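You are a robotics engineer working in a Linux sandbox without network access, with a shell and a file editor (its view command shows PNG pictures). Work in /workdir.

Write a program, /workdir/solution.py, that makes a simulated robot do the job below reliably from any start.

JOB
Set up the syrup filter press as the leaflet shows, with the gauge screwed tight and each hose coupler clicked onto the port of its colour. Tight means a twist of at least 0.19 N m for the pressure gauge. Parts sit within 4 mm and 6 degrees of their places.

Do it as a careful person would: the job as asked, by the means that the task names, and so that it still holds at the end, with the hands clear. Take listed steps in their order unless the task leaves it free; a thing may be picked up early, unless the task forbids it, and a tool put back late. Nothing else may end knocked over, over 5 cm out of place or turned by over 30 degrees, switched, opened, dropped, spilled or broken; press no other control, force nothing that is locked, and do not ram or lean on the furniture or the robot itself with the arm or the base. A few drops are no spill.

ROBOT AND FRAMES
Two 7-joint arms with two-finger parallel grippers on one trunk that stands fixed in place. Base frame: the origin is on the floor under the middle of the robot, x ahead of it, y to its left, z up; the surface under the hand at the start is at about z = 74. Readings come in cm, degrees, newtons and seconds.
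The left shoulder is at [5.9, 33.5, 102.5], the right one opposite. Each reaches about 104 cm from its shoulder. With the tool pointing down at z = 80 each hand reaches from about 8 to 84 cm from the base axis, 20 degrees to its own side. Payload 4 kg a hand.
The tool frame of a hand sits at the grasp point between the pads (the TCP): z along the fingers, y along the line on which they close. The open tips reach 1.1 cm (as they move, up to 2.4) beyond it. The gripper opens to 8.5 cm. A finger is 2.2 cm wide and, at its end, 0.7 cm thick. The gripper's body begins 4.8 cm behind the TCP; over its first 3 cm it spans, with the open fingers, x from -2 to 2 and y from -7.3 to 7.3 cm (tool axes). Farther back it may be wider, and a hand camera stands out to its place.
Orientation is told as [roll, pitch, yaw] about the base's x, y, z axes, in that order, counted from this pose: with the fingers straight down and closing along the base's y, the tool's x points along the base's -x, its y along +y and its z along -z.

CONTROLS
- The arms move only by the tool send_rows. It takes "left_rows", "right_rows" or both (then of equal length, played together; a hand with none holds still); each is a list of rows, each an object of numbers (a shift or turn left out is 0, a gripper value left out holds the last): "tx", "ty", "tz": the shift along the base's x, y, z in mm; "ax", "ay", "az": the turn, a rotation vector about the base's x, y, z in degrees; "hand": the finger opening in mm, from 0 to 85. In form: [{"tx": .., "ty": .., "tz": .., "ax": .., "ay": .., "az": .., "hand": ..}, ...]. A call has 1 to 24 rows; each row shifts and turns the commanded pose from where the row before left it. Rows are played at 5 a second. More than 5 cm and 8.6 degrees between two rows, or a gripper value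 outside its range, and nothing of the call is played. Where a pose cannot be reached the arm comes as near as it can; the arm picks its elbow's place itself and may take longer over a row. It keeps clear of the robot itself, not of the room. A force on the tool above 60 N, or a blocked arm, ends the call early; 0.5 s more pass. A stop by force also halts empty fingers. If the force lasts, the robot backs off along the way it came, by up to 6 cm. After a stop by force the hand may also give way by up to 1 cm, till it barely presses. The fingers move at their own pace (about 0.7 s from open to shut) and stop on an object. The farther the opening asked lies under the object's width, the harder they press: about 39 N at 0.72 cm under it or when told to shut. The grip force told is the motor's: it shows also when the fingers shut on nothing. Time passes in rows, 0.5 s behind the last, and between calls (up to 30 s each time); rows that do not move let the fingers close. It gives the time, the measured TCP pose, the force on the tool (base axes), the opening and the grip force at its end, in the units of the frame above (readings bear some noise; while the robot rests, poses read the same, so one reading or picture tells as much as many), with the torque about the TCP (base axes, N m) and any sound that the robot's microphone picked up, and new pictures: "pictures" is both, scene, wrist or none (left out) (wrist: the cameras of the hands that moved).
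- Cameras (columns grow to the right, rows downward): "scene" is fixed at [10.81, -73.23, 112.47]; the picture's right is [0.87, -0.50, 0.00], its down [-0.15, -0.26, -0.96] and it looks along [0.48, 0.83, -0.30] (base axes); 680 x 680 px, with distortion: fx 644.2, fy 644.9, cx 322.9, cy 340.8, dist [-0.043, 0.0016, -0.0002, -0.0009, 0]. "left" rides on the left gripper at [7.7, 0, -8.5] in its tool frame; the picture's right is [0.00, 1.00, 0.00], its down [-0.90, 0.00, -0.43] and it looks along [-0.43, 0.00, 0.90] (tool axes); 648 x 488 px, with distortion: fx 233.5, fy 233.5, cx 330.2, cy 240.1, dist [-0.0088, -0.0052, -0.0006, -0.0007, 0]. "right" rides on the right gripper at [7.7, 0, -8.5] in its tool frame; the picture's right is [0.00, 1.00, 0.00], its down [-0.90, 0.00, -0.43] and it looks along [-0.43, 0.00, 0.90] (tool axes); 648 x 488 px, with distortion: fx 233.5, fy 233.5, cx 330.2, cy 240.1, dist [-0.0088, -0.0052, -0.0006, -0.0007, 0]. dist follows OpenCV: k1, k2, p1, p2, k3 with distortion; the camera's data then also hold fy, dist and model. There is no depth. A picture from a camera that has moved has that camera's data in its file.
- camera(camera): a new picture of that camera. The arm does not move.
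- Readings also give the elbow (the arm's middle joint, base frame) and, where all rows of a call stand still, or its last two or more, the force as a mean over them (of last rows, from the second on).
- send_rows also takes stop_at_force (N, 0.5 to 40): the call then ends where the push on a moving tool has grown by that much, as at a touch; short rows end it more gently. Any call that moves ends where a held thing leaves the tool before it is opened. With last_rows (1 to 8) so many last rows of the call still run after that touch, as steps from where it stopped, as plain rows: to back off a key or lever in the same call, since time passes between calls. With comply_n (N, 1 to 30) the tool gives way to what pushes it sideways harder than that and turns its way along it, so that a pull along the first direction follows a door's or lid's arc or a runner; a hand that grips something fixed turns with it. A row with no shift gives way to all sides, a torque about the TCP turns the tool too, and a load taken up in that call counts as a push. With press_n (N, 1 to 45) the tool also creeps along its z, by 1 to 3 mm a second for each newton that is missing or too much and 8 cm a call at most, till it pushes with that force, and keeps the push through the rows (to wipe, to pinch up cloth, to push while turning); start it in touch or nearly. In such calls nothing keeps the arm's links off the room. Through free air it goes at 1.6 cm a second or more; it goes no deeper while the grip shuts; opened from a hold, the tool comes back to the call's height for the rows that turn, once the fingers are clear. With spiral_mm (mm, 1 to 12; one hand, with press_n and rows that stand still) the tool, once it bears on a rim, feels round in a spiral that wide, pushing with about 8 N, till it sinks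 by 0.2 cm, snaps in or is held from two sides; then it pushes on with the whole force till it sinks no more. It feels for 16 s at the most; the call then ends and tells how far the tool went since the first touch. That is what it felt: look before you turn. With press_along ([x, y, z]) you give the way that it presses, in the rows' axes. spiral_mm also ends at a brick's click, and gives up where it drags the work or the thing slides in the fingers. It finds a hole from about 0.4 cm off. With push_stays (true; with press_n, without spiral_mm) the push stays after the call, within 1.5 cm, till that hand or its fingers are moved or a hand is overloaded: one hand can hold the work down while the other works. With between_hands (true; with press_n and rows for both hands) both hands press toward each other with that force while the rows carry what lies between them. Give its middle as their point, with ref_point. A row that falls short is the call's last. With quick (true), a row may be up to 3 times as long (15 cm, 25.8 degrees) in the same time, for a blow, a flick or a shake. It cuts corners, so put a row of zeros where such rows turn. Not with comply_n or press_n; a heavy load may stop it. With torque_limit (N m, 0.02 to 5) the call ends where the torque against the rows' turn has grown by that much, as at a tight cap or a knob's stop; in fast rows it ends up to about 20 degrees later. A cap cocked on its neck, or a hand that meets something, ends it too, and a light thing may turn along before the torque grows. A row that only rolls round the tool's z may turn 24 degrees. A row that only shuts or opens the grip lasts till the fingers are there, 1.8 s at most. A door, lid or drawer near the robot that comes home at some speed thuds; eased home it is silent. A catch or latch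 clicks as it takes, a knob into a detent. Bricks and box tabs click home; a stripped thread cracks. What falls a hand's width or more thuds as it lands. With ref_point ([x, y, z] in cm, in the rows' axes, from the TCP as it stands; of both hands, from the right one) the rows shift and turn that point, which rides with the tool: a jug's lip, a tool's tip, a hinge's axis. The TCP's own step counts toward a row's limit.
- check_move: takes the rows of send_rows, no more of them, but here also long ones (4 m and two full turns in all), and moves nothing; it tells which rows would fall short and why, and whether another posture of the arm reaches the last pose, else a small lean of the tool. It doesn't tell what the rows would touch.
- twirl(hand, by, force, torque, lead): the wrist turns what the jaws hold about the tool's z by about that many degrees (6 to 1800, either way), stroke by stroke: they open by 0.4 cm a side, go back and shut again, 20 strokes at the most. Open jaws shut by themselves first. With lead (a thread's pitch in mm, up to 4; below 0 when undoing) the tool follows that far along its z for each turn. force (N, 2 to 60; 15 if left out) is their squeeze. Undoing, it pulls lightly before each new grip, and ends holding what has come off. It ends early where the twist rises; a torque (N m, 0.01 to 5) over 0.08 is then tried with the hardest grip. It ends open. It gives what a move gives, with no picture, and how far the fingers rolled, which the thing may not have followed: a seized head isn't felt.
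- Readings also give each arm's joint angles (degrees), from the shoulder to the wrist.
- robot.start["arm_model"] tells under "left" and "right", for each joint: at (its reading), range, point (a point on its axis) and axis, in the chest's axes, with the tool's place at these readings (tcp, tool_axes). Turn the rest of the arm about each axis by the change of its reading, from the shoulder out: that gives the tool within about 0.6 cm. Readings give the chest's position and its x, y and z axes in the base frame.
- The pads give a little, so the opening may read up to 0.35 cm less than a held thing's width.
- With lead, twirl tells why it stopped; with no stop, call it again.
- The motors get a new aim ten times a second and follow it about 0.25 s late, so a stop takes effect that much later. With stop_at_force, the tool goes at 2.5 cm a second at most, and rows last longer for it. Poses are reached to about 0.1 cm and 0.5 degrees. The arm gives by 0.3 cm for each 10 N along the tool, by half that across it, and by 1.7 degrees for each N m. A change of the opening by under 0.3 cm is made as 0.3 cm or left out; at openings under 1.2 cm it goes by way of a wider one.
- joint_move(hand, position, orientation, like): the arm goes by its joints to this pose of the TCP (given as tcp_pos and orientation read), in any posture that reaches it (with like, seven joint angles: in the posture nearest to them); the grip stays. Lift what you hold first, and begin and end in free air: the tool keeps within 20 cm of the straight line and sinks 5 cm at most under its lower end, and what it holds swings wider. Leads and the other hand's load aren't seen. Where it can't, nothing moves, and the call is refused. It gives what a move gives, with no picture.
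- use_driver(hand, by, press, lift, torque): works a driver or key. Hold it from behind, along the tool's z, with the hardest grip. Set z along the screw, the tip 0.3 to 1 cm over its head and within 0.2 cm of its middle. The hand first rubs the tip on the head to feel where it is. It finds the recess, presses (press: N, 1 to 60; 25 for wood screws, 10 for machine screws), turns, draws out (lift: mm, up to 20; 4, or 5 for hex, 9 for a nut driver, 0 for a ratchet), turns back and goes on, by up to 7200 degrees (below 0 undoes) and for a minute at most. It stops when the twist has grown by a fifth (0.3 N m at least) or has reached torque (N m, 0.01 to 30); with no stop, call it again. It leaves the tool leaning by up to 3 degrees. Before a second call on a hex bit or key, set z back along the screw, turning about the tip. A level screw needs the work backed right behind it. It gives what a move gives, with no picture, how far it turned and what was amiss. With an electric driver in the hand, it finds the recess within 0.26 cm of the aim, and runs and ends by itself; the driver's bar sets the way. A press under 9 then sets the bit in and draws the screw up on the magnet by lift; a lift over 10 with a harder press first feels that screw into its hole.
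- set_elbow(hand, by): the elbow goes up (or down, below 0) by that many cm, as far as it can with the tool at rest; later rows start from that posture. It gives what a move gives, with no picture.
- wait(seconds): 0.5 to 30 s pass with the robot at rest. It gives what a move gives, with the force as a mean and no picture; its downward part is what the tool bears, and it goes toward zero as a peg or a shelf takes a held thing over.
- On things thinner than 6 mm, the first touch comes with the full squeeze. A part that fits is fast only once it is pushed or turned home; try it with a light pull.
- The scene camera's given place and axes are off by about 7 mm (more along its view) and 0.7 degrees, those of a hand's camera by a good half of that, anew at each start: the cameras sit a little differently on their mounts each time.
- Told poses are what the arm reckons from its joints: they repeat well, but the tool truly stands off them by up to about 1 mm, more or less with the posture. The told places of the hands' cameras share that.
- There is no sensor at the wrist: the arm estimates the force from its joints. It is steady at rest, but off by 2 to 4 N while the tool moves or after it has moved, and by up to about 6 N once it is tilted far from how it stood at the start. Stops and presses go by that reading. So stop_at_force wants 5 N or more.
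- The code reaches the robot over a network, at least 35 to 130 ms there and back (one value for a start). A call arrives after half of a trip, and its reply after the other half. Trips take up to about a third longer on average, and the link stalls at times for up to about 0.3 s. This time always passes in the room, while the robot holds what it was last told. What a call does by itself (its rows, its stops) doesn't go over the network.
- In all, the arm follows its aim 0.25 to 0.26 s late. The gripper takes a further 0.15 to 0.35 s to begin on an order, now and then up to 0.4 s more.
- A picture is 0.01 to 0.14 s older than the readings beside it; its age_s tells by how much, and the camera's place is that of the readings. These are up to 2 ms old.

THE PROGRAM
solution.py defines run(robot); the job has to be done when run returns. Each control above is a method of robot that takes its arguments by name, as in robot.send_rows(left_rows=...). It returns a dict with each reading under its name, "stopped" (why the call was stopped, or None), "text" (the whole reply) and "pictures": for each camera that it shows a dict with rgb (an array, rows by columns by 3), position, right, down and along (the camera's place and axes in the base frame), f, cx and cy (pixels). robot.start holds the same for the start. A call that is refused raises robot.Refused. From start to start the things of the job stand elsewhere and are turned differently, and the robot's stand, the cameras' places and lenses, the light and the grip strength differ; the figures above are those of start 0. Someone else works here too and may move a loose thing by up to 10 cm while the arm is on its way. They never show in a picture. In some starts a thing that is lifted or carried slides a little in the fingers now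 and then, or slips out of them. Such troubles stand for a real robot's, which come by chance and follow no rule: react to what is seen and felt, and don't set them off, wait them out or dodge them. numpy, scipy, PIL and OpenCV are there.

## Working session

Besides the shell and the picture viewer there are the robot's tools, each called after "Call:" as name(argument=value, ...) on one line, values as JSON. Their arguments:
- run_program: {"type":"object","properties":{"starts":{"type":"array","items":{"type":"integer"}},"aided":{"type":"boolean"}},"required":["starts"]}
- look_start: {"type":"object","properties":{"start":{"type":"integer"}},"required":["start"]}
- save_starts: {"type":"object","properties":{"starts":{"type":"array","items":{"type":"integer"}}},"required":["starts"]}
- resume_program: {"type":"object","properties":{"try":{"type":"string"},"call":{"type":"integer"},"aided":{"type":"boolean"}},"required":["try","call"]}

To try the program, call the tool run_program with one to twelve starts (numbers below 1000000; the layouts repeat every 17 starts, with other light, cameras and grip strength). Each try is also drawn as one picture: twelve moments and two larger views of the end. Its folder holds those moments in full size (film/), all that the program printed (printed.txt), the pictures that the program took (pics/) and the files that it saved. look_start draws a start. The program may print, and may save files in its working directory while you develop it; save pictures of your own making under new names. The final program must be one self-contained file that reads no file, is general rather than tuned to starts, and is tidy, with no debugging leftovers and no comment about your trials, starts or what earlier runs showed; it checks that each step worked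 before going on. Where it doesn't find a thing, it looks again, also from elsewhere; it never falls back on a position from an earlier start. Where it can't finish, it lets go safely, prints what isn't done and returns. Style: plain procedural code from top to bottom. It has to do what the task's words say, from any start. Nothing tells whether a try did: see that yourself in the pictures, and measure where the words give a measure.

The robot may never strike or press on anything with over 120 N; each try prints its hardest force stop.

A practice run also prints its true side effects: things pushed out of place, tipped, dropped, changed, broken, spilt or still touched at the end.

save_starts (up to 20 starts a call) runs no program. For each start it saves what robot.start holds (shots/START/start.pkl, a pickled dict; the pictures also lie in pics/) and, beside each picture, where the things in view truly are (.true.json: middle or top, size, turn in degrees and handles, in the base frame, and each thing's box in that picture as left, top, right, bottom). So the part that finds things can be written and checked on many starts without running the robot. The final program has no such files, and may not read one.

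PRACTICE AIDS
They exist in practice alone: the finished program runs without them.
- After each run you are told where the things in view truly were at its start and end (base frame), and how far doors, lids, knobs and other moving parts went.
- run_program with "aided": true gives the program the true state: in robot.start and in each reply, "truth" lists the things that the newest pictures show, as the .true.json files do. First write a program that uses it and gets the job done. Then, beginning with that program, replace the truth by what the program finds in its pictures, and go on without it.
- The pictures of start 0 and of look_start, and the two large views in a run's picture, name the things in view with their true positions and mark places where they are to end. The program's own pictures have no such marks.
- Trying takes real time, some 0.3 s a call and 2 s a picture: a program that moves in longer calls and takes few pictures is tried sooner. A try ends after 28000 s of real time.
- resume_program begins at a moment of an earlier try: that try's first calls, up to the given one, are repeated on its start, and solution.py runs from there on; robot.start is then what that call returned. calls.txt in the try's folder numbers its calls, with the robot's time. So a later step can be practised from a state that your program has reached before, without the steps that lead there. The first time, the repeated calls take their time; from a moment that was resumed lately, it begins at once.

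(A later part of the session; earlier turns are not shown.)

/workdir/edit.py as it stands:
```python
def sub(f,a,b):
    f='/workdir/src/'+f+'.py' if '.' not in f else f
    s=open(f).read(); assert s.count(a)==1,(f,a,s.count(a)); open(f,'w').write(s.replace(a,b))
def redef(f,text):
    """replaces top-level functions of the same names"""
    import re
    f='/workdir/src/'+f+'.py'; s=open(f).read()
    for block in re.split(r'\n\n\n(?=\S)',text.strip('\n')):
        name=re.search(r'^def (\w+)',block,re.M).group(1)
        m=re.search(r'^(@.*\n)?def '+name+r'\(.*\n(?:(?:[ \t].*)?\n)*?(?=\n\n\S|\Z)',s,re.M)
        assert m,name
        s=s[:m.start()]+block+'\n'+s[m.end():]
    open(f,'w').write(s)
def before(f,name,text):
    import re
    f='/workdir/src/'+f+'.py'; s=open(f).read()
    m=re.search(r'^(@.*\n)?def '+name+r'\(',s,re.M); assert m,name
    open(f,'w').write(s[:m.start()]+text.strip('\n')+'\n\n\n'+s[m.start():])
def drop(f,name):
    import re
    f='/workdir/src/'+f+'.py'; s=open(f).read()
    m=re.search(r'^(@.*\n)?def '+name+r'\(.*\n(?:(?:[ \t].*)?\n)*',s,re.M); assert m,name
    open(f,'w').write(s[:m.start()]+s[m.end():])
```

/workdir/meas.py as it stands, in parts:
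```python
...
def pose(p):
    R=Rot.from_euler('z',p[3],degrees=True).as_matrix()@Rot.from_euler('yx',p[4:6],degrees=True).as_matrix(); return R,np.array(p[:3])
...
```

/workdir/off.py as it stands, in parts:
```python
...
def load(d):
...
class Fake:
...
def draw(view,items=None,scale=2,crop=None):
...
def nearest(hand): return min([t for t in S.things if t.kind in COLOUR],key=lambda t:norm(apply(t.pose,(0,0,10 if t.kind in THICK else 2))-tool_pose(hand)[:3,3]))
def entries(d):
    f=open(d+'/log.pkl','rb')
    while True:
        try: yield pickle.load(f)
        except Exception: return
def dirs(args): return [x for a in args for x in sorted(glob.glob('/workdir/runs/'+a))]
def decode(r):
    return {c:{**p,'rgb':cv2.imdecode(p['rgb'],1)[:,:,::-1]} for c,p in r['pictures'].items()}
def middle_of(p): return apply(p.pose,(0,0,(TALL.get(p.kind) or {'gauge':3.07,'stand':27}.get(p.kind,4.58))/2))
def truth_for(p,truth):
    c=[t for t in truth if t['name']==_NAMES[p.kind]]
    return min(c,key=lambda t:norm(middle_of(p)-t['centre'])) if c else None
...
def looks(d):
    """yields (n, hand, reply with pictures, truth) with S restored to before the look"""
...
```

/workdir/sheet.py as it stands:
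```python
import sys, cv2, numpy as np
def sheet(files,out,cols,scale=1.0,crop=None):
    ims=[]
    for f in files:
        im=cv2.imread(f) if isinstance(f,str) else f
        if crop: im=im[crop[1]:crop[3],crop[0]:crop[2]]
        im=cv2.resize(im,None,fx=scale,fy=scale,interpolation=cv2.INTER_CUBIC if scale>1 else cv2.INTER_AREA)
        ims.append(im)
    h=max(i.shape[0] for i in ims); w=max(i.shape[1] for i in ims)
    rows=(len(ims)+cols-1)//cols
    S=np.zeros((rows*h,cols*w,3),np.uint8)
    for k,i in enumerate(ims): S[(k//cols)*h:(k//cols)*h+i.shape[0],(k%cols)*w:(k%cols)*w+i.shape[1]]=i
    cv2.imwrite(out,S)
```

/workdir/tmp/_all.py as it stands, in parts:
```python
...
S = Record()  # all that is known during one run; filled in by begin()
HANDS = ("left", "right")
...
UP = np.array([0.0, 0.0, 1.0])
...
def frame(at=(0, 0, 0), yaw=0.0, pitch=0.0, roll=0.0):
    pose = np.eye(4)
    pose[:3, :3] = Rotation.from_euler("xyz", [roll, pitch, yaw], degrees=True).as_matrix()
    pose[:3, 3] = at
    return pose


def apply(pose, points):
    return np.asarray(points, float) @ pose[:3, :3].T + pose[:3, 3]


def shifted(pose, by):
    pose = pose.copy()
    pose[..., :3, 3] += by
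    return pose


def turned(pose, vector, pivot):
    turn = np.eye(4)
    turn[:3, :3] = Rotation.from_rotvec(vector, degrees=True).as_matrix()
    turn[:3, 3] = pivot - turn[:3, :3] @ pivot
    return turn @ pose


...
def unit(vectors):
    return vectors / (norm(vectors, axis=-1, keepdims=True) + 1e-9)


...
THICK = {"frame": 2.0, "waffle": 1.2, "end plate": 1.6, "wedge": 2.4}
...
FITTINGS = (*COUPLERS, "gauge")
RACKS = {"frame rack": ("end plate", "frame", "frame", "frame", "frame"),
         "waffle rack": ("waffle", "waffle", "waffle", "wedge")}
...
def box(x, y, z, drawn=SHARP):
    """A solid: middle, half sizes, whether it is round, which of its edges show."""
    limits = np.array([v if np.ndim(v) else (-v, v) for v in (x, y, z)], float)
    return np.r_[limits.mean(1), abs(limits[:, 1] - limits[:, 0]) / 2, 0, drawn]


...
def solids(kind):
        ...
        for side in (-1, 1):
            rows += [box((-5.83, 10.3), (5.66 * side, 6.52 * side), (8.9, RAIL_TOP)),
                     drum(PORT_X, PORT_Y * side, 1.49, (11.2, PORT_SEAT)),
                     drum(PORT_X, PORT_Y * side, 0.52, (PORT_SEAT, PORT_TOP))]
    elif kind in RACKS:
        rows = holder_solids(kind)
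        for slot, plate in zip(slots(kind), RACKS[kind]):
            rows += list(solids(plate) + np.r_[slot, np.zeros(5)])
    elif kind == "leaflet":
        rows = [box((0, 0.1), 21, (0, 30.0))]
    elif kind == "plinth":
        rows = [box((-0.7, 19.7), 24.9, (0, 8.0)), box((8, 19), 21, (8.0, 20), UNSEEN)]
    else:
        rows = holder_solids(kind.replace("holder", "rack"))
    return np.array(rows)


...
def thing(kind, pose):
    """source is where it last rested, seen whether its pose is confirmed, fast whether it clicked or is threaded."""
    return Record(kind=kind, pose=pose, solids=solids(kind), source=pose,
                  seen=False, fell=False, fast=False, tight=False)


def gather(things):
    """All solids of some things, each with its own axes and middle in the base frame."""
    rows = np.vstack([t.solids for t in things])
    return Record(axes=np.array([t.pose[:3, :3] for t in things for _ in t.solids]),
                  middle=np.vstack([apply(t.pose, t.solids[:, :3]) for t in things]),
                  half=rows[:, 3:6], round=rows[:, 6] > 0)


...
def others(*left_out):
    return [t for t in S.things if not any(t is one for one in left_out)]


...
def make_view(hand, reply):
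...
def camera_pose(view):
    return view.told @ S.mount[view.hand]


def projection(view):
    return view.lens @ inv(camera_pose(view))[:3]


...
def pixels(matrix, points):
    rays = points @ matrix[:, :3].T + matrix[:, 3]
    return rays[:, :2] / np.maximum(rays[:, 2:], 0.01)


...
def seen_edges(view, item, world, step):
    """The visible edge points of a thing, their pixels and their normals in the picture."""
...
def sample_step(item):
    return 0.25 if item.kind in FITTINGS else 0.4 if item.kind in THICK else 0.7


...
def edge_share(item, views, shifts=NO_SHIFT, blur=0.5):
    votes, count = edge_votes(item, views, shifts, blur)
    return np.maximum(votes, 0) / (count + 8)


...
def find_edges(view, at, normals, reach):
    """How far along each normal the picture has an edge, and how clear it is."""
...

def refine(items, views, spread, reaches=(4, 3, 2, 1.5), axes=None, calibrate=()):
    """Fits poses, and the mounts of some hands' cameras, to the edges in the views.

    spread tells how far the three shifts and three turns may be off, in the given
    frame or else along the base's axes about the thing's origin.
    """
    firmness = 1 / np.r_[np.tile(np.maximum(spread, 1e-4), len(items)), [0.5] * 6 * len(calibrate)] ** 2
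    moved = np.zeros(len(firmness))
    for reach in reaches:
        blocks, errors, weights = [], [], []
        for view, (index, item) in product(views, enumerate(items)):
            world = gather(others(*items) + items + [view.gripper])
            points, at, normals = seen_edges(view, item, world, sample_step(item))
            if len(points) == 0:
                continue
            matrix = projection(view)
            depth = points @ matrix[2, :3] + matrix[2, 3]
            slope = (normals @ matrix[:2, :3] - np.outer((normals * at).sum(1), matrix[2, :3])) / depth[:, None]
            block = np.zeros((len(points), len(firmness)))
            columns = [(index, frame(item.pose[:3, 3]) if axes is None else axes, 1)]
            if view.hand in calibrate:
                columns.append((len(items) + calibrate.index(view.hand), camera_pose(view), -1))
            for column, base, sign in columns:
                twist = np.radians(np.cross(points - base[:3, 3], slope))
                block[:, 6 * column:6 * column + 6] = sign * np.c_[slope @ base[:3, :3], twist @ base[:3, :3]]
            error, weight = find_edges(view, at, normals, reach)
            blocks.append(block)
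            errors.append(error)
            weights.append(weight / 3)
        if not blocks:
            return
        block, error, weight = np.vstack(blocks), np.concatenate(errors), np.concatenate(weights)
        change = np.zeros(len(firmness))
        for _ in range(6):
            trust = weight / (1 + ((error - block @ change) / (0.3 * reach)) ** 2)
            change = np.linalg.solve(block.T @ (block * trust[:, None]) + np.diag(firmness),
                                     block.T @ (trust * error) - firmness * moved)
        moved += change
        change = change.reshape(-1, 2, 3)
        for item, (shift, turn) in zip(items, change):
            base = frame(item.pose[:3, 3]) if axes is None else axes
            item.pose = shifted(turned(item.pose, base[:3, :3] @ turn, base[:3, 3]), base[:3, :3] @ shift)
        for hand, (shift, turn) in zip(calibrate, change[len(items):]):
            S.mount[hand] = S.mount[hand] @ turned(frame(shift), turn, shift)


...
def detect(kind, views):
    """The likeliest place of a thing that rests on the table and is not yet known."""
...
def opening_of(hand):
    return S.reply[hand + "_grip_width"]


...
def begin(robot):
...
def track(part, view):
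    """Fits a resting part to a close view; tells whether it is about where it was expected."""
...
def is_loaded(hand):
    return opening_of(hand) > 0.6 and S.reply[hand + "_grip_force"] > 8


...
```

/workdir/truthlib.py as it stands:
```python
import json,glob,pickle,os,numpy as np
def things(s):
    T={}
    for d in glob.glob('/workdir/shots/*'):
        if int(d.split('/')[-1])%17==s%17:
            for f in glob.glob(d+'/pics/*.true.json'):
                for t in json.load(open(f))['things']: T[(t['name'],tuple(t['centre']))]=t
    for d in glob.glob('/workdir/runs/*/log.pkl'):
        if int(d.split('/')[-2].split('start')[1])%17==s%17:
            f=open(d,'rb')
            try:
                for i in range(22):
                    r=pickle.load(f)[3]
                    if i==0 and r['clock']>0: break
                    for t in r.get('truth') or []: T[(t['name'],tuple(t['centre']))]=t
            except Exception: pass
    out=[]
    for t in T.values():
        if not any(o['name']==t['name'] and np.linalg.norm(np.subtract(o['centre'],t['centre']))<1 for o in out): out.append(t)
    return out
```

View /workdir/tmp/s.png

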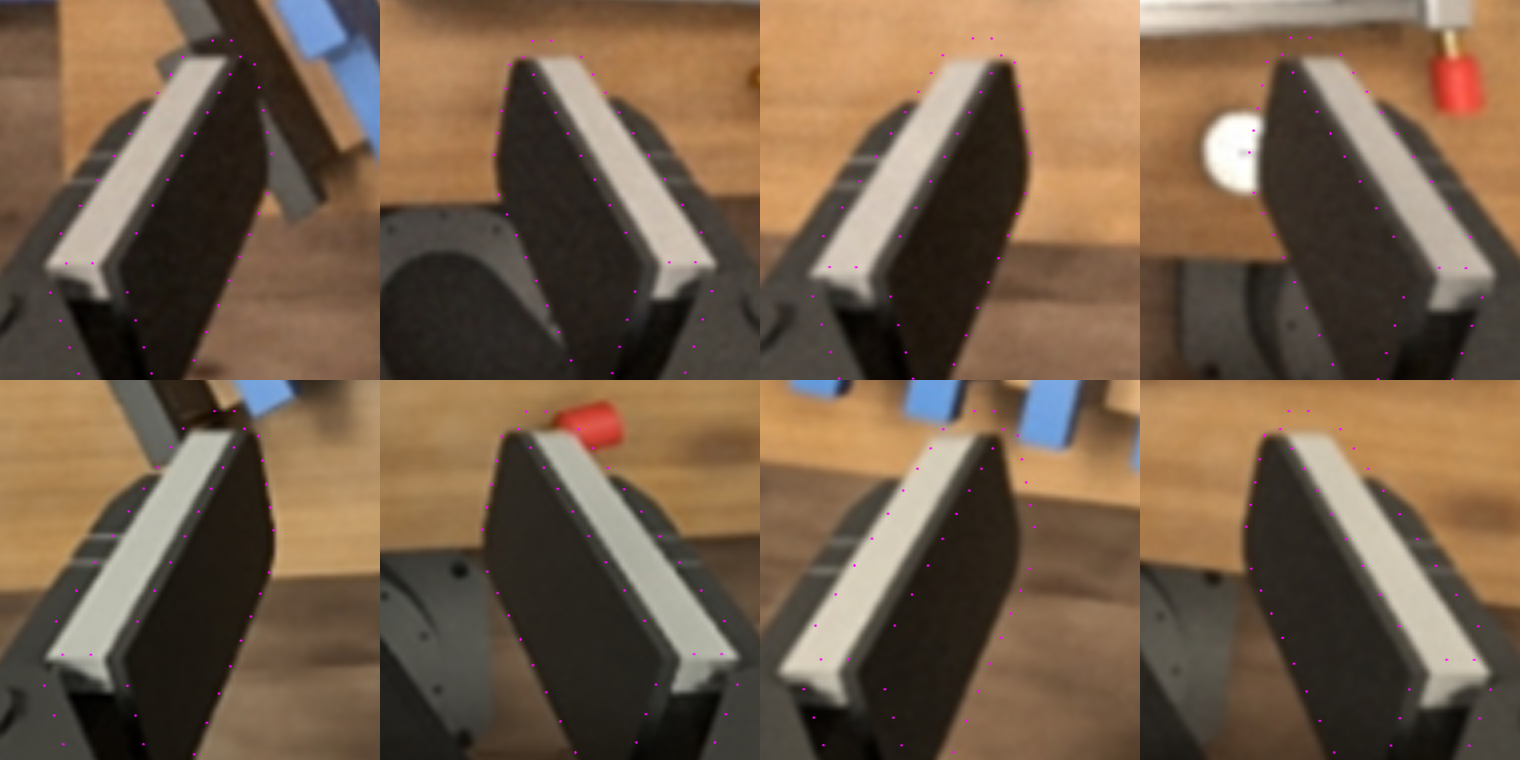

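```bash
cd /workdir && cat > tmp/t_pad.py <<'E'
from off import *
import off
V=[]
for d in dirs(['01[5678]_*']):
    vs=[]
    for n,name,k,r,st in entries(d):
        if n==0: begin(Fake(r))
        if 'left_tcp_pos' in r: S.reply=r
        if n in (5,6): vs.append(make_view(k['camera'],{**S.reply,'pictures':decode(r)}))
        if len(st['things'])>8: V+=[(v,st['mount']) for v in vs]; break
print(len(V))
p=np.array([4.37,5.0,-2.7,0.75])
for it in range(3):
    R=[]
    for v,m in V:
        S.mount=m; M=projection(v); T=v.gripper.pose; row=[]
        for side in (-1,1):
            t=np.linspace(.15,.85,8)[:,None]; c=lambda a,b: np.array([1.1,side*p[a],p[b]])
            E=[(c(0,2),c(0,3),(0,side,0)),(c(1,2),c(1,3),(0,side,0)),(c(0,2),c(1,2),(0,0,1)),(c(0,3),c(1,3),(0,0,1))]
            P=np.vstack([a+(b-a)*t for a,b,_ in E]); D=np.vstack([np.tile(b-a,(8,1)) for a,b,_ in E]); N=np.vstack([np.tile(n,(8,1)) for _,_,n in E])
            at=pixels(M,apply(T,P)); nr=unit(pixels(M,apply(T,P+.01*D))-at)[:,::-1]*[-1,1]; g=((pixels(M,apply(T,P+.01*N))-at)*nr).sum(1)/.01
            o,w=find_edges(v,at,nr,8); row.append(np.median((o/g).reshape(4,8),1))
        R.append(np.mean(row,0))
    R=np.array(R); print(p,np.median(R,0).round(3),R.std(0),'widths',np.std(R[:,1]-R[:,0]),np.std(R[:,3]-R[:,2])); p=p+np.median(R,0)
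print(p.round(3).tolist())
E
./py tmp/t_pad.py
```

```text
72
[ 4.37  5.   -2.7   0.75] [ 0.06 -0.05 -0.03 -0.05] [0.05 0.04 0.07 0.1 ] widths 0.02434718077874738 0.04537181580675292
[ 4.43  4.95 -2.73  0.7 ] [ 0. -0.  0. -0.] [0.04 0.04 0.07 0.1 ] widths 0.010093035894461528 0.04863997413699244
[ 4.43  4.95 -2.73  0.7 ] [ 0. -0. -0.  0.] [0.04 0.04 0.07 0.1 ] widths 0.010033740144131144 0.04813607724950419
[4.43, 4.949, -2.728, 0.696]
```

```bash
cd /workdir && python - <<'E'
from edit import *
sub('a_base','''    elif kind == "leaflet":
        rows = [box((0, 0.1), 21''','''    elif kind == "pad rim":
        rows = [box((1.08, 1.1), 0.26, (-2.73, 0.7))]
    elif kind == "leaflet":
        rows = [box((0, 0.1), 21''')
redef('b_vision','''
def refine(items, views, spread, reaches=(4, 3, 2, 1.5), axes=None, calibrate=()):
    """Fits poses, and the mounts of some hands' cameras, to the edges in the views.

    spread tells how far the three shifts and three turns may be off, in the given
    frame or else along the base's axes about the thing's origin.
    """
    firmness = 1 / np.r_[np.tile(np.maximum(spread, 1e-4), len(items)), [0.5] * 6 * len(calibrate)] ** 2
    moved = np.zeros(len(firmness))
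    for reach in reaches:
        blocks, errors, weights = [], [], []
        bases = [frame(item.pose[:3, 3]) if axes is None else axes for item in items]
        for view in views:
            world = gather(others(*items) + items + [view.gripper])
            targets = [(item, world, [(n, bases[n], 1)]) for n, item in enumerate(items)]
            camera = []
            if view.hand in calibrate:
                targets += [(rim, gather([rim]), []) for rim in pad_rims(view) if reach < 10]
                camera = [(len(items) + calibrate.index(view.hand), camera_pose(view), -1)]
            for item, blockers, columns in targets:
                points, at, normals = seen_edges(view, item, blockers, sample_step(item))
                if len(points) == 0:
                    continue
                matrix = projection(view)
                depth = points @ matrix[2, :3] + matrix[2, 3]
                slope = (normals @ matrix[:2, :3] - np.outer((normals * at).sum(1), matrix[2, :3])) / depth[:, None]
                block = np.zeros((len(points), len(firmness)))
                for column, base, sign in columns + camera:
                    twist = np.radians(np.cross(points - base[:3, 3], slope))
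                    block[:, 6 * column:6 * column + 6] = sign * np.c_[slope @ base[:3, :3], twist @ base[:3, :3]]
                error, weight = find_edges(view, at, normals, reach)
                blocks.append(block)
                errors.append(error)
                weights.append(weight / 3)
        if not blocks:
            return
        block, error, weight = np.vstack(blocks), np.concatenate(errors), np.concatenate(weights)
        change = np.zeros(len(firmness))
        for _ in range(6):
            trust = weight / (1 + ((error - block @ change) / (0.3 * reach)) ** 2)
            change = np.linalg.solve(block.T @ (block * trust[:, None]) + np.diag(firmness),
                                     block.T @ (trust * error) - firmness * moved)
        moved += change
        change = change.reshape(-1, 2, 3)
        for item, base, (shift, turn) in zip(items, bases, change):
            item.pose = shifted(turned(item.pose, base[:3, :3] @ turn, base[:3, 3]), base[:3, :3] @ shift)
        for hand, (shift, turn) in zip(calibrate, change[len(items):]):
            S.mount[hand] = S.mount[hand] @ turned(frame(shift), turn, shift)
''')
before('b_vision','refine','''
def pad_rims(view):
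    """The light rims of the open hand's pads; they show how its camera sits."""
    return [thing("pad rim", view.gripper.pose @ frame((0, 4.69 * side, 0))) for side in (-1, 1)]
''')
sub('b_vision','return 0.25 if item.kind in FITTINGS else 0.4 if item.kind in THICK else 0.7','return 0.25 if item.kind in (*FITTINGS, "pad rim") else 0.4 if item.kind in THICK else 0.7')
E
cat > t_survey.py <<'E'
from off import *
import off
"""replays the survey on logged pictures"""
for d in dirs(sys.argv[1:]):
    vs=[]; s=int(d.split('start')[-1])
    for n,name,k,r,st in entries(d):
        if n==0: begin(Fake(r)); start=r
        if 'left_tcp_pos' in r: S.reply=r
        if len(st['things'])>8: break
        if name=='camera': vs.append(make_view(k['camera'],{**S.reply,'pictures':decode(r)}))
    views=[make_view(h,{**start,'pictures':decode(start)}) for h in HANDS]+vs[:2]; t0=time.time()
    for kind in ('stand',*RACKS): S.things.append(detect(kind,views))
    S.stand=S.things[0]; sc=[t.score for t in S.things]
    refine(S.things,views,(0.7,0.7,0,0,0,3),(14,10,8,5,3,2,1.5),calibrate=HANDS); m1=dict(S.mount); e1=[edge_share(t,views)[0] for t in S.things]
    views+=vs[2:]
    refine(S.things,views,(0.7,0.7,0,0,0,3),(8,5,3,2,1.5,1.5),calibrate=HANDS)
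    T=truthlib.things(s); out=[]
    for it,name,h in zip(S.things,('stand','holder','holder'),(13.5,2.5,2.5)):
        c=apply(it.pose,h*UP); ts=[t for t in T if name in t['name']]; t=min(ts,key=lambda t:norm(c-t['centre'])) if ts else None
        out.append((c-t['centre'])[:2] if t and norm(c-t['centre'])<20 else '?')
    res=[]
    for v in views[2:4]:
        h=v.hand; cam=inv(v.gripper.pose)@v.told; p=np.array([0,0,1.5]); pe=[]
        for rim in pad_rims(v):
            _,at,nr=seen_edges(v,rim,gather([rim]),.25); pe.append(np.median(abs(find_edges(v,at,nr,8)[0])))
        res+=[h[0],np.array(pe),*[(cam[:3,:3].T@(apply(cam@m[h]@inv(cam@S.mount[h]),p)-p)) for m in (st['mount'],)], round(norm(apply(cam@m1[h]@inv(cam@S.mount[h]),p)-p),2)]
    print(d[-11:],np.array(sc),np.array(e1),*out,*res,round(time.time()-t0),flush=True)
E
./py t_survey.py '018_*' | sed 's/  */ /g'
```

```text
018_start31 [0.36 0.39 0.29] [0.73 0.61 0.67] [ 0.06 -0.04] [0.03 0.01] [-0.02 0.05] l [0.25 0.32] [ 0.02 -0.06 -0.01] 0.02 r [0.28 0.3 ] [ 0.02 -0.04 0.01] 0.01 10
018_start32 [0.43 0.28 0.31] [0.7 0.61 0.62] [-0.09 0.04] [-0.06 -0.01] [-0.01 0.07] l [0.17 0.88] [ 0.03 -0. 0.02] 0.03 r [0.38 0.95] [0.03 0. 0.06] 0.01 9
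018_start33 [0.29 0.43 0.32] [0.64 0.65 0.61] [-0.04 -0.14] [-0.02 -0.15] [-0.06 -0.01] l [0.26 0.16] [-0.01 0.19 0.14] 0.12 r [0.44 0.19] [ 0.05 -0.01 0.05] 0.04 9
018_start34 [0.58 0.6 0.44] [0.69 0.65 0.64] [ 0.07 -0.09] [-0.01 0. ] [-0.01 -0.05] l [0.34 0.41] [0.05 0. 0.02] 0.01 r [0.17 0.2 ] [0.03 0.01 0.03] 0.01 9
018_start35 [0.51 0.54 0.48] [0.72 0.65 0.63] [-0. -0.1] [-0.04 0.07] [ 0.02 -0.08] l [0.23 0.23] [ 0.01 -0.02 -0.02] 0.02 r [0.23 0.33] [ 0.06 0.01 -0.07] 0.11 8
018_start36 [0.39 0.56 0.31] [0.72 0.66 0.62] [ 0.03 -0.12] [-0.15 -0.1 ] [ 0.12 -0.11] l [0.36 0.19] [-0.01 0.06 0.03] 0.02 r [0.16 0.32] [ 0.07 -0.03 0.02] 0.01 8
018_start37 [0.45 0.5 0.29] [0.73 0.68 0.62] [ 0. -0.11] [-0.03 0.03] [ 0.05 -0.05] l [0.94 0.28] [0.02 0.02 0.02] 0.02 r [0.57 0.31] [ 0.04 -0.03 0.02] 0.01 8
018_start38 [0.4 0.45 0.37] [0.67 0.63 0.59] [-0.09 0.05] [-0.03 -0.03] [-0.1 -0. ] l [0.25 0.17] [ 0.02 0.01 -0. ] 0.04 r [0.2 0.19] [ 0.09 -0.02 -0. ] 0.05 9
018_start39 [0.62 0.53 0.36] [0.72 0.65 0.61] [ 0.01 -0.03] [0.04 0.09] [ 0.11 -0.03] l [0.31 0.31] [ 0.07 -0.02 -0.07] 0.08 r [0.22 0.48] [0.07 0. 0.06] 0.03 7
018_start40 [0.58 0.55 0.46] [0.7 0.65 0.63] [-0.01 -0.04] [-0.01 -0.01] [0.06 0.03] l [0.27 0.2 ] [ 0.03 -0.01 -0. ] 0.02 r [0.18 0.16] [ 0.03 -0.02 0.03] 0.03 9
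018_start41 [0.39 0.27 0.26] [0.7 0.67 0.57] [ 0.06 -0.04] [0.03 0.02] [ 0.08 -0.01] l [0.53 0.55] [ 0.03 -0.03 0.02] 0.02 r [0.18 0.48] [ 0.03 -0.03 0.03] 0.01 8
018_start42 [0.64 0.56 0.55] [0.72 0.63 0.63] [0.01 0.03] [-0.1 -0.03] [-0.02 -0.04] l [0.27 0.23] [ 0.02 -0.04 -0.03] 0.03 r [0.19 0.18] [ 0.06 -0.02 0.01] 0.02 8
```

```bash
cd /workdir && cat t_locate.py | head -40; for s in 41 42; do ./pr 018_start$s "^located|^guess" 150; done | awk '{print}' | sed 's/  */ /g' | head -70; grep -c "press_n': 6" runs/01[68]*/printed.txt
```

```text
import off
from off import *
C=pickle.load(open('tmp/drops.pkl','rb')); ims=[]; found={}
N=int(sys.argv[1]); pick=[int(a) for a in sys.argv[2:]]
for i,c in enumerate(C):
    if (pick and i not in pick) or (not pick and c['true'] and c['true']['centre'][2]<70): continue
    V=case_views(c); t0=time.process_time()
    if norm(V[0].told[:3,3]-V[1].told[:3,3])<10: del V[1]
    V=V[:N]; p=thing(c['kind'],c['pose']); p.source=c['source']
    f=locate(p,V); T=c['true']; found[i]=f.pose
    seeds=likely_places(p.kind,V,6)
    print(i,c['kind'],*(['err',norm(middle_of(f)-T['centre']).round(2),'tilt',lean(f.pose).round(),T['tilt'],'seed',norm(seeds-T['centre'],axis=1).argmin(),norm(seeds-T['centre'],axis=1).min().round(1)] if T and len(seeds) else [middle_of(f),lean(f.pose).round()]),'score',pose_scores(f.kind,f.pose[None],V,0.5).round(),'edge',edge_share(f,V).round(2),'t',round(time.process_time()-t0),flush=True)
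    if pick:
        for g in sorted(S.fits,key=lambda f:-f.likeness*f.score**2)[:6]: print('      ',middle_of(g).round(1),lean(g.pose).round(),round(g.likeness),g.score.round(2))
    im=draw(V[1],[f],scale=1 if f.kind in THICK else 3,crop=(middle_of(f),100)).copy(); cv2.putText(im,f"{i}",(4,16),0,0.55,(255,0,255),2); ims.append(im)
sheet(ims,'tmp/s.png',7)
if not pick: pickle.dump(found,open('tmp/found.pkl','wb'))
guess end plate [ 66.03 45.45 81.29 -0.57 1.47 -85.16] edge 0.59 col 0.28 err [-0.07 -0.05 -0.01] true yaw -86.0 tilt 0
located end plate [ 66.16 45.52 81.28 0.42 -0.08 -85.6 ] edge 0.72 col 0.62 err [ 0.06 0.02 -0.02] true yaw -86.0 tilt 0
guess gauge [ 69.51 16.79 101.9 0.02 -2.3 -95.55] edge 0.56 col 1.0 err [ 0.01 -0.01 0.1 ] true yaw -45.0 tilt 0
located gauge [ 79.53 24.97 84.66 9.04 -104.59 142.15] edge 0.57 col 0.01 err [ 10.03 8.17 -17.14] true yaw -45.0 tilt 0
guess gauge [ 86.17 25.71 89.71 -90.9 -12.79 -85.86] edge 0.46 col 0.96 err [ 16.67 8.91 -12.09] true yaw -45.0 tilt 0
located gauge [ 79.6 36.87 76.05 -7.13 89.71 156.27] edge 0.51 col 0.5 err [ 10.1 20.07 -25.75] true yaw -45.0 tilt 0
guess gauge [ 79.23 37.33 75.91 -8.73 78.03 159.03] edge 0.32 col 0.29 err [ 9.73 20.53 -25.89] true yaw -45.0 tilt 0
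located gauge [ 78.84 37.76 75.64 -6.25 71.48 154.67] edge 0.36 col 0.71 err [ 9.34 20.96 -26.16] true yaw -45.0 tilt 0
guess gauge [ 83.94 24.66 84.72 -105.35 54.61 11.54] edge 0.27 col 0.72 err [ 14.44 7.86 -17.08] true yaw -45.0 tilt 0
located gauge [ 69.61 17.99 87.4 -108.64 -1.34 -114.51] edge 0.39 col 0.51 err [ 0.11 1.19 -14.4 ] true yaw -45.0 tilt 0
guess gauge [ 67.83 19.82 88.17 -105.36 -0.41 106.24] edge 0.35 col 1.0 err [ -1.67 3.02 -13.63] true yaw -45.0 tilt 0
guess gauge [ 85.54 25.82 88.55 -84.21 -18.67 62.09] edge 0.46 col 0.02 err [ 16.04 9.02 -13.25] true yaw -45.0 tilt 0
located gauge [ 86.58 26.04 89.66 -92.98 -8.86 -102.24] edge 0.44 col 1.0 err [ 17.08 9.24 -12.14] true yaw -45.0 tilt 0
guess gauge [ 85.49 25.81 88.47 -84.28 -18.84 27.67] edge 0.61 col 0.02 err [ 15.99 9.01 -13.33] true yaw -45.0 tilt 0
located gauge [ 85.18 26.36 88.45 -76.52 -6.35 14.31] edge 0.45 col 0.2 err [ 15.68 9.56 -13.35] true yaw -45.0 tilt 0
guess gauge [ 76.34 21.81 76.36 -6.95 85.16 -147.59] edge 0.52 col 0.49 err [ 6.84 5.01 -25.44] true yaw -45.0 tilt 0
located gauge [ 84.91 22.36 87.88 -79.26 82.28 -8.59] edge 0.55 col 0.02 err [ 15.41 5.56 -13.92] true yaw -45.0 tilt 0
guess gauge [ 76.4 22.1 76.21 -4.51 84.02 145.04] edge 0.52 col 0.26 err [ 6.9 5.3 -25.59] true yaw -45.0 tilt 0
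located gauge [ 70.1 20.07 87.15 -159.66 -2.94 18.21] edge 0.62 col 1.0 err [ 0.6 3.27 -14.65] true yaw -45.0 tilt 0
guess gauge [ 77.4 11. 77.51 -1.92 87.62 -163.47] edge 0.44 col 0.12 err [ 7.9 -5.8 -24.29] true yaw -45.0 tilt 0
located gauge [ 77.3 10.85 77.9 -1.49 86.03 -170.71] edge 0.0 col 0.71 err [ 7.8 -5.95 -23.9 ] true yaw -45.0 tilt 0
guess gauge [ 77.4 10.8 77.63 -2.89 87.71 -173.74] edge 0.42 col 0.11 err [ 7.9 -6. -24.17] true yaw -45.0 tilt 0
located gauge [ 85.09 26.38 89.38 -48.15 -49.84 -46.3 ] edge 0.0 col 0.71 err [ 15.59 9.58 -12.42] true yaw -45.0 tilt 0
guess gauge [ 86.41 31.19 81.96 83.42 7.92 113.16] edge 0.36 col 0.02 err [ 16.91 14.39 -19.84] true yaw -45.0 tilt 0
located gauge [ 90.46 27.93 91.99 -60.78 -42.52 43.94] edge 0.42 col 1.0 err [20.96 11.13 -9.81] true yaw -45.0 tilt 0
guess gauge [ 83.41 7.39 85.42 37.41 -45.43 -127.77] edge 0.31 col 0.69 err [ 13.91 -9.41 -16.38] true yaw -45.0 tilt 0
guess gauge [ 80.94 24.92 84.19 -106.9 37.88 10.84] edge 0.43 col 1.0 err [ 11.44 8.12 -17.61] true yaw -45.0 tilt 0
located gauge [ 85.82 26.99 87.04 -78.48 -6.53 31.5 ] edge 0.47 col 0.84 err [ 16.32 10.19 -14.76] true yaw -45.0 tilt 0
guess gauge [ 81.36 24.78 84.12 -24.43 -57.36 96.47] edge 0.47 col 0.9 err [ 11.86 7.98 -17.68] true yaw -45.0 tilt 0
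located gauge [ 86.06 26.97 87.1 -78.47 -6.54 -129.58] edge 0.46 col 0.94 err [ 16.56 10.17 -14.7 ] true yaw -45.0 tilt 0
guess gauge [ 81.41 24.9 84.09 -24.23 -58.25 111.95] edge 0.48 col 0.99 err [ 11.91 8.1 -17.71] true yaw -45.0 tilt 0
located gauge [ 79.14 32.31 75.61 -5.47 66.73 -106.21] edge 0.41 col 0.72 err [ 9.64 15.51 -26.19] true yaw -45.0 tilt 0
guess gauge [ 81.55 24.97 84.17 -21.55 -60.07 114.44] edge 0.61 col 0.76 err [ 12.05 8.17 -17.63] true yaw -45.0 tilt 0
located gauge [ 86.03 26.98 87.16 -78.61 -6.48 -91.56] edge 0.47 col 0.86 err [ 16.53 10.18 -14.64] true yaw -45.0 tilt 0
guess gauge [ 81.65 25.62 83.95 -22.42 -59.19 125.65] edge 0.76 col 0.31 err [ 12.15 8.82 -17.85] true yaw -45.0 tilt 0
located gauge [ 84.19 32.44 75.81 56.54 4.5 -121.69] edge 0.3 col 0.71 err [ 14.69 15.64 -25.99] true yaw -45.0 tilt 0
guess gauge [ 47.99 23.54 87.12 118.84 -0.87 36.58] edge 0.45 col 0.48 err [ 4.09 20.94 -14.68] true yaw 146.0 tilt 0
located gauge [ 48.79 18.2 87.7 45.66 -0.54 173.96] edge 0.4 col 1.0 err [ 4.89 15.6 -14.1 ] true yaw 146.0 tilt 0
guess gauge [ 44.36 8.76 89.44 88.17 0.84 175.86] edge 0.44 col 1.0 err [ 0.46 6.16 -12.36] true yaw 146.0 tilt 0
located gauge [ 59.51 12.78 84.79 6.53 -55.99 98.96] edge 0.45 col 0.41 err [ 15.61 10.18 -17.01] true yaw 146.0 tilt 0
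guess gauge [ 43.51 26.58 78.48 -75.16 -6.62 -11.82] edge 0.64 col 0.03 err [ -0.39 23.98 -23.32] true yaw 146.0 tilt 0
located gauge [ 51.5 21.44 78.85 -12.87 116.42 84.79] edge 0.67 col 0.71 err [ 7.6 18.84 -22.95] true yaw 146.0 tilt 0
guess gauge [ 59.56 12.75 84.78 7.81 -57.04 -120.51] edge 0.4 col 0.41 err [ 15.66 10.15 -17.02] true yaw 146.0 tilt 0
located gauge [ 58.95 -2.61 84.75 -1.2 -73.62 -155.36] edge 0.68 col 0.48 err [ 15.05 -5.21 -17.05] true yaw 146.0 tilt 0
guess gauge [ 51.19 13.56 80.54 0.55 96.62 -167.04] edge 0.57 col 0.97 err [ 7.29 10.96 -21.26] true yaw 146.0 tilt 0
located gauge [ 50.14 16.2 82.4 4.34 106.04 58.79] edge 0.65 col 1.0 err [ 6.24 13.6 -19.4 ] true yaw 146.0 tilt 0
guess gauge [ 59.56 12.7 84.78 6. -57.26 117.05] edge 0.42 col 0.42 err [ 15.66 10.1 -17.02] true yaw 146.0 tilt 0
located gauge [ 58.93 -2.93 84.75 -1.02 -73.86 -95.04] edge 0.7 col 0.41 err [ 15.03 -5.53 -17.05] true yaw 146.0 tilt 0
guess gauge [51.58 7.82 82.68 1. 98.01 52.54] edge 0.56 col 0.68 err [ 7.68 5.22 -19.12] true yaw 146.0 tilt 0
located gauge [ 51.94 7.92 81.68 0.98 102.86 22.72] edge 0.36 col 0.02 err [ 8.04 5.32 -20.12] true yaw 146.0 tilt 0
guess gauge [ 58.54 -2.18 85.06 1.35 -81.72 -100.86] edge 0.31 col 1.0
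located gauge [ 58.54 -1.71 84.5 1.87 -76.95 -105.28] edge 0.57 col 0.17
guess gauge [ 58.38 -1.93 84.82 8.22 -82.67 -103. ] edge 0.4 col 0.72 err [ 14.48 -4.53 -16.98] true yaw 146.0 tilt 0
located gauge [ 25.61 -7.76 76.49 3.78 141.28 164.71] edge 0.58 col 0.02
guess gauge [ 42.85 26.78 81.07 -68.14 5.6 -71.97] edge 0.67 col 0.02 err [ -1.05 24.18 -20.73] true yaw 146.0 tilt 0
located gauge [ 42.56 12.01 91.12 -154.53 -48.68 -161.11] edge 0.54 col 1.0 err [ -1.34 9.41 -10.68] true yaw 146.0 tilt 0
guess gauge [ 45.58 26.91 75.86 -69.21 0.83 36.6 ] edge 0.49 col 0.11 err [ 1.68 24.31 -25.94] true yaw 146.0 tilt 0
located gauge [ 46.05 27.09 77.16 87.78 -0.84 -90.08] edge 0.42 col 1.0 err [ 2.15 24.49 -24.64] true yaw 146.0 tilt 0
guess gauge [ 44.53 26.88 75.97 -69.65 0.78 51.76] edge 0.54 col 0.12 err [ 0.63 24.28 -25.83] true yaw 146.0 tilt 0
located gauge [ 46.73 23.72 86.47 -93.54 0.53 169.31] edge 0.44 col 0.51 err [ 2.83 21.12 -15.33] true yaw 146.0 tilt 0
guess gauge [ 43.71 27.02 76.1 -79.71 -0.52 42.7 ] edge 0.5 col 0.24 err [ -0.19 24.42 -25.7 ] true yaw 146.0 tilt 0
located gauge [ 25.79 17.57 76.48 1.94 143.36 -26.13] edge 0.46 col 0.02 err [-18.11 14.97 -25.32] true yaw 146.0 tilt 0
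guess gauge [51.34 12.91 80.3 0.48 99.22 6.44] edge 0.65 col 0.33 err [ 7.44 10.31 -21.5 ] true yaw 146.0 tilt 0
located gauge [ 35.85 18.5 83.25 -0.7 -32.23 48.63] edge 0.75 col 0.01 err [ -8.05 15.9 -18.55] true yaw 146.0 tilt 0
guess gauge [ 51.19 15.79 82.37 2.72 69.79 -96.43] edge 0.56 col 0.04
located gauge [ 50.53 14.28 82.11 10.5 111.31 -46.34] edge 0.51 col 0.02 err [ 6.63 11.68 -19.69] true yaw 146.0 tilt 0
guess gauge [ 58.67 -3.84 84.48 -81.76 24.9 105.59] edge 0.54 col 0.51 err [ 14.77 -6.44 -17.32] true yaw 146.0 tilt 0
located gauge [ 51.83 13.18 78.8 0.22 -68.87 144.83] edge 0.47 col 0.73 err [ 7.93 10.58 -23. ] true yaw 146.0 tilt 0
guess gauge [ 58.67 -3.86 84.5 -83.6 25.33 106.71] edge 0.54 col 0.57
located gauge [ 51.77 11.35 82.92 -0.33 108.37 38.2 ] edge 0.47 col 1.0
runs/016_start10/printed.txt:1
runs/016_start11/printed.txt:3
runs/016_start13/printed.txt:0
runs/016_start14/printed.txt:1
runs/016_start15/printed.txt:0
runs/016_start16/printed.txt:0
runs/016_start22/printed.txt:0
runs/016_start29/printed.txt:0
runs/016_start4/printed.txt:4
runs/016_start6/printed.txt:1
runs/016_start7/printed.txt:0
runs/016_start8/printed.txt:1
runs/018_start31/printed.txt:1
runs/018_start32/printed.txt:0
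runs/018_start33/printed.txt:33
runs/018_start34/printed.txt:1
runs/018_start35/printed.txt:1
runs/018_start36/printed.txt:1
runs/018_start37/printed.txt:1
runs/018_start38/printed.txt:1
runs/018_start39/printed.txt:1
runs/018_start40/printed.txt:1
runs/018_start41/printed.txt:1
runs/018_start42/printed.txt:1
```

```bash
cd /workdir && python - <<'E'
s=open('t_survey.py').read()
s=s.replace('for d in dirs(sys.argv[1:]):','M={}\nfor d in dirs(sys.argv[1:]):')+"    M[d]=dict(S.mount)\npickle.dump(M,open('tmp/mounts.pkl','wb'))\n"
open('t_survey.py','w').write(s)
E
./py t_survey.py '01[5678]_*' | sed 's/  */ /g' | grep -v ^018
```

```text
Traceback (most recent call last):
  File "/workdir/t_survey.py", line 12, in <module>
    views=[make_view(h,{**start,'pictures':decode(start)}) for h in HANDS]+vs[:2]; t0=time.time()
           ~~~~~~~~~^^^^^^^^^^^^^^^^^^^^^^^^^^^^^^^^^^^^^^
  File "/workdir/tmp/_all.py", line 295, in make_view
    picture = reply["pictures"][hand]
              ~~~~~~~~~~~~~~~~~^^^^^^
KeyError: 'right'
```

```bash
cd /workdir && ls runs | grep 015; ./py t_survey.py '01[678]_*' | sed 's/  */ /g' | grep -v ^018
```

```text
015_start3
016_start10 [0.45 0.39 0.36] [0.73 0.66 0.65] [0.03 0.11] [0.05 0.05] [0.06 0.04] l [0.44 0.18] [ 0.04 -0.08 -0.07] 0.02 r [0.31 0.74] [ 0.03 0.02 -0.01] 0.03 10
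016_start11 [0.51 0.3 0.48] [0.71 0.67 0.66] [-0.03 -0.07] [ 0.02 -0.04] [-0.03 -0.06] l [0.16 0.2 ] [0.03 0.01 0.01] 0.02 r [0.77 0.75] [ 0.03 -0.02 0.03] 0.06 8
016_start13 [0.35 0.39 0.32] [0.71 0.68 0.68] [0.06 0.09] [0.08 0.05] [-0.04 0.01] l [0.48 0.29] [ 0.01 -0.04 -0.01] 0.01 r [0.44 0.25] [0.02 0.04 0.02] 0.01 7
016_start14 [0.44 0.45 0.46] [0.67 0.59 0.65] [0.11 0.05] [0.05 0.16] [0.01 0.06] l [0.22 0.27] [ 0.07 -0.16 -0.07] 0.08 r [0.99 0.2 ] [ 0.03 0.02 -0.02] 0.05 9
016_start15 [0.64 0.58 0.53] [0.7 0.64 0.6 ] [0.05 0.01] [0.12 0.03] [0.13 0.01] l [0.19 0.66] [ 0.02 -0.02 0.03] 0.01 r [0.29 0.2 ] [ 0.03 -0.02 0.01] 0.01 7
016_start16 [0.33 0.31 0.42] [0.69 0.68 0.65] [ 0.06 -0.01] [0.09 0.1 ] [ 0.07 -0.01] l [0.24 0.33] [ 0.04 -0.06 -0.02] 0.03 r [0.2 0.41] [0.02 0.04 0.02] 0.01 8
016_start22 [0.45 0.48 0.33] [0.68 0.61 0.61] [-0.05 -0.11] [ 0.04 -0.03] [-0.04 -0.11] l [0.17 0.63] [0.03 0.01 0.01] 0.02 r [0.34 0.19] [ 0.07 -0.01 0.01] 0.02 8
016_start29 [0.48 0.36 0.48] [0.69 0.66 0.63] [ 0.02 -0.02] [0.08 0.07] [-0.05 0.05] l [0.33 0.24] [0.06 0.02 0.02] 0.03 r [0.17 0.23] [ 0.05 -0.02 0.01] 0.02 7
/016_start4 [0.45 0.48 0.4 ] [0.69 0.66 0.63] [-0.06 0.06] [-0.02 0. ] [-0.01 -0.03] l [0.81 0.19] [ 0.04 -0.01 -0.03] 0.04 r [0.24 0.21] [0.03 0.05 0.02] 0.04 9
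/016_start6 [0.53 0.38 0.45] [0.74 0.64 0.64] [-0.07 0.01] [0. 0.06] [-0.05 0.03] l [0.23 0.22] [ 0.04 -0.04 -0.03] 0.03 r [0.55 1.17] [ 0.04 -0.06 0.01] 0.04 7
/016_start7 [0.31 0.42 0.35] [0.71 0.64 0.62] [-0.02 -0.08] [-0.03 -0.05] [-0.01 -0.02] l [0.2 0.2] [0.04 0.01 0.02] 0.02 r [0.15 0.19] [ 0.04 -0. 0.01] 0.02 7
/016_start8 [0.45 0.38 0.39] [0.73 0.68 0.57] [-0.01 0.1 ] [-0.05 0.07] [-0.08 -0.06] l [0.2 0.24] [ 0.02 -0.02 -0.04] 0.02 r [0.42 0.33] [ 0.03 0.02 -0.01] 0.02 8
017_start17 [0.48 0.44 0.34] [0.69 0.63 0.63] [-0.01 -0.18] [-0.11 -0.11] [-0.05 -0.11] l [0.18 0.15] [ 0. -0. -0.01] 0.01 r [0.88 0.42] [ 0.05 -0.02 -0.01] 0.02 9
017_start18 [0.27 0.26 0.36] [0.67 0.63 0.59] [ 0.07 -0.03] [0.02 0.12] [0.07 0.01] l [0.47 0.21] [ 0.02 -0.01 -0.02] 0.03 r [0.21 0.24] [ 0.05 -0.03 0. ] 0.01 8
017_start19 [0.39 0.39 0.31] [0.72 0.63 0.61] [-0.04 -0.07] [-0.17 0.05] [-0.06 -0.13] l [0.28 0.67] [ 0.04 -0.12 -0.06] 0.06 r [0.53 0.5 ] [ 0.06 -0.05 -0.02] 0.05 7
017_start20 [0.35 0.39 0.33] [0.7 0.6 0.6] [ 0.01 -0.14] [0.05 0.04] [ 0.03 -0.08] l [0.18 0.19] [ 0.03 -0. -0. ] 0.01 r [0.31 0.16] [ 0. 0.03 -0.01] 0.01 9
017_start21 [0.54 0.52 0.5 ] [0.69 0.67 0.63] [-0.02 0.08] [ 0.03 -0.03] [-0.01 0.07] l [0.6 0.23] [0.04 0.01 0.01] 0.07 r [0.5 0.68] [ 0.05 -0.02 0.04] 0.03 8
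017_start23 [0.33 0.35 0.4 ] [0.71 0.65 0.64] [0.04 0. ] [0.06 0.03] [0.09 0.04] l [0.16 0.19] [ 0.03 -0.02 0. ] 0.01 r [0.28 0.21] [ 0.03 -0.02 0.01] 0.01 9
017_start24 [0.54 0.6 0.57] [0.7 0.65 0.61] [ 0.03 -0.05] [ 0.01 -0.02] [0.04 0.02] l [0.53 0.17] [0.08 0.07 0.05] 0.03 r [0.32 0.24] [0.01 0. 0.04] 0.0 9
017_start25 [0.31 0.38 0.33] [0.74 0.69 0.63] [-0.01 0.06] [-0.03 0.02] [-0.08 -0.05] l [0.29 0.37] [ 0.02 -0.04 -0.01] 0.02 r [0.51 0.64] [ 0.01 -0.06 -0.02] 0.03 10
017_start26 [0.43 0.39 0.36] [0.71 0.61 0.62] [0. 0.02] [-0.02 0.12] [0.03 0.03] l [0.26 0.32] [ 0.01 -0.02 -0.03] 0.02 r [0.24 0.18] [ 0.06 0. -0.02] 0.03 9
017_start27 [0.48 0.43 0.35] [0.69 0.67 0.65] [0. 0.1] [ 0. -0.01] [0.02 0.03] l [0.15 0.31] [ 0.01 -0.04 -0.02] 0.01 r [0.51 0.2 ] [0.06 0.01 0.03] 0.02 9
017_start28 [0.43 0.47 0.35] [0.7 0.65 0.64] [0.08 0.02] [0.05 0.06] [0.07 0.02] l [0.24 0.42] [ 0.05 -0.02 -0.03] 0.03 r [0.22 0.57] [0.02 0.02 0.03] 0.02 8
017_start30 [0.38 0.41 0.31] [0.73 0.65 0.67] [0.1 0.03] [ 0.11 -0.02] [ 0.02 -0.05] l [0.14 0.43] [ 0.07 -0.01 -0.01] 0.01 r [0.44 0.84] [ 0.04 -0.01 0.01] 0.01 8
```

```bash
cd /workdir && cat > tmp/t_track.py <<'E'
from off import *
import off
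off.report=lambda *a:None
M=pickle.load(open('tmp/mounts.pkl','rb')); rng=np.random.default_rng(0)
for d in dirs(['01[68]_*']):
    cnt=0
    for n,h,mk,truth in looks(d):
        if is_loaded(h) or opening_of(h)>8 or not truth: continue
        p=nearest(h)
        if p.kind not in FITTINGS or p.pose[2,3]>76: continue
        t=truth_for(p,truth)
        if t is None or norm(middle_of(p)-t['centre'])>1.5: continue
        cnt+=p.kind=='gauge'
        if cnt>3: break
        S.mount=M[d]; v=mk(); ray=middle_of(p)-v.told[:3,3]; el=np.degrees(np.arcsin(-ray[2]/norm(ray)))
        if el>45 and p.kind!='gauge': continue
        p.pose=shifted(p.pose,(t['centre']-middle_of(p)+rng.normal(size=3)*.1)*(1,1,0)); fw=unit(ray*(1,1,0))
        track(p,v); e1=(middle_of(p)-t['centre'])@fw; es=edge_share(p,[v])[0]
        refine([p],[v],(0.3,0.3,0.1,0,0,3),(2,1.5)); e=middle_of(p)-t['centre']
        print(d[-11:],n,p.kind[:5],'el',round(el),'plane',round(e1,2),'free',round(e@fw,2),round(e[2],2),'edge',es.round(2))
E
./py tmp/t_track.py | sort -k3,3 -k5,5n
```

```text
018_start33 296 gauge el 23 plane 0.59 free 0.61 0.03 edge 0.61
018_start33 389 gauge el 24 plane 0.58 free 0.57 0.04 edge 0.63
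018_start33 342 gauge el 34 plane 0.39 free 0.45 -0.01 edge 0.62
/016_start6 275 gauge el 72 plane -0.11 free -0.11 0.03 edge 0.65
016_start10 256 gauge el 72 plane -0.05 free -0.05 0.03 edge 0.67
018_start34 251 gauge el 72 plane -0.05 free -0.04 0.03 edge 0.71
018_start37 306 gauge el 72 plane -0.08 free -0.08 0.02 edge 0.62
018_start39 289 gauge el 72 plane -0.05 free -0.04 0.02 edge 0.68
018_start40 321 gauge el 72 plane -0.14 free -0.14 0.04 edge 0.68
016_start11 282 gauge el 73 plane -0.04 free -0.04 0.06 edge 0.71
016_start11 300 gauge el 73 plane -0.17 free -0.15 -0.26 edge 0.37
/016_start4 328 gauge el 78 plane -0.05 free -0.08 0.08 edge 0.7
/016_start4 280 gauge el 79 plane -0.07 free -0.08 0.08 edge 0.68
018_start38 297 gauge el 79 plane 0.03 free 0.01 0.07 edge 0.7
018_start36 247 gauge el 83 plane 0.06 free 0.07 -0.02 edge 0.71
/016_start8 258 gauge el 88 plane -0.08 free -0.08 0.09 edge 0.63
016_start14 293 gauge el 88 plane 0.06 free 0.09 0.08 edge 0.61
018_start31 322 gauge el 88 plane -0.02 free 0.01 0.08 edge 0.6
018_start35 275 gauge el 88 plane 0.04 free 0.04 0.1 edge 0.59
018_start41 327 gauge el 88 plane 0.04 free 0.04 0.04 edge 0.51
018_start42 258 gauge el 88 plane -0.02 free -0.09 0.08 edge 0.54
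016_start11 232 green el 25 plane 0.32 free 0.25 0.07 edge 0.46
016_start14 261 green el 25 plane 0.1 free 0.08 0.07 edge 0.52
018_start31 292 green el 25 plane 0.05 free 0.06 0.06 edge 0.54
018_start39 261 green el 25 plane 0.2 free 0.18 0.07 edge 0.53
018_start34 222 green el 26 plane 0.31 free 0.26 0.08 edge 0.55
018_start41 292 green el 34 plane -0.02 free 0.04 0.02 edge 0.52
018_start33 264 green el 35 plane 0.13 free 0.13 0.05 edge 0.52
/016_start8 194 red c el 26 plane 0.18 free 0.16 0.06 edge 0.5
016_start10 204 red c el 26 plane 0.1 free 0.09 0.07 edge 0.54
018_start31 246 red c el 45 plane 0.01 free -0.01 0.06 edge 0.45
018_start34 190 red c el 35 plane 0.16 free 0.11 0.08 edge 0.44
018_start36 188 red c el 35 plane -0.11 free -0.1 0.05 edge 0.51
018_start42 201 red c el 26 plane 0.24 free 0.19 0.08 edge 0.45
```

```bash
cd /workdir && ./py - <<'E'
from off import *
M=pickle.load(open('tmp/mounts.pkl','rb')); ims=[]
d=dirs(['018_start33'])[0]
for n,h,mk,truth in looks(d):
    if n in (296,342,302,348):
        p=nearest(h); t=truth_for(p,truth); S.mount=M[d]; v=mk(); print(t)
        p.pose=frame(np.array(t['centre'])-1.535*UP)
        if n in (296,342): p.pose[2,3]=74
        ims.append(draw(v,[p],scale=8 if n in (296,342) else 6,crop=(apply(p.pose,(0,0,1.5)),360)))
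    if n>350: break
sheet(ims,'tmp/s.png',2)
E
```

```text
{'name': 'pressure gauge', 'centre': [35.4, 40.2, 75.5], 'size': [4.2, 4.2, 3.1], 'yaw': 42.0, 'tilt': 0, 'foot_top_z': [74.0, 77.1]}
{'name': 'pressure gauge', 'centre': [47.8, 56.8, 104.7], 'size': [4.2, 4.2, 3.1], 'yaw': 76.0, 'tilt': 0, 'foot_top_z': [103.1, 106.2]}
{'name': 'pressure gauge', 'centre': [35.4, 39.9, 75.5], 'size': [4.2, 4.2, 3.1], 'yaw': 42.0, 'tilt': 0, 'foot_top_z': [74.0, 77.1]}
{'name': 'pressure gauge', 'centre': [48.1, 56.3, 104.6], 'size': [4.2, 4.2, 3.1], 'yaw': 80.0, 'tilt': 0, 'foot_top_z': [103.0, 106.1]}
```

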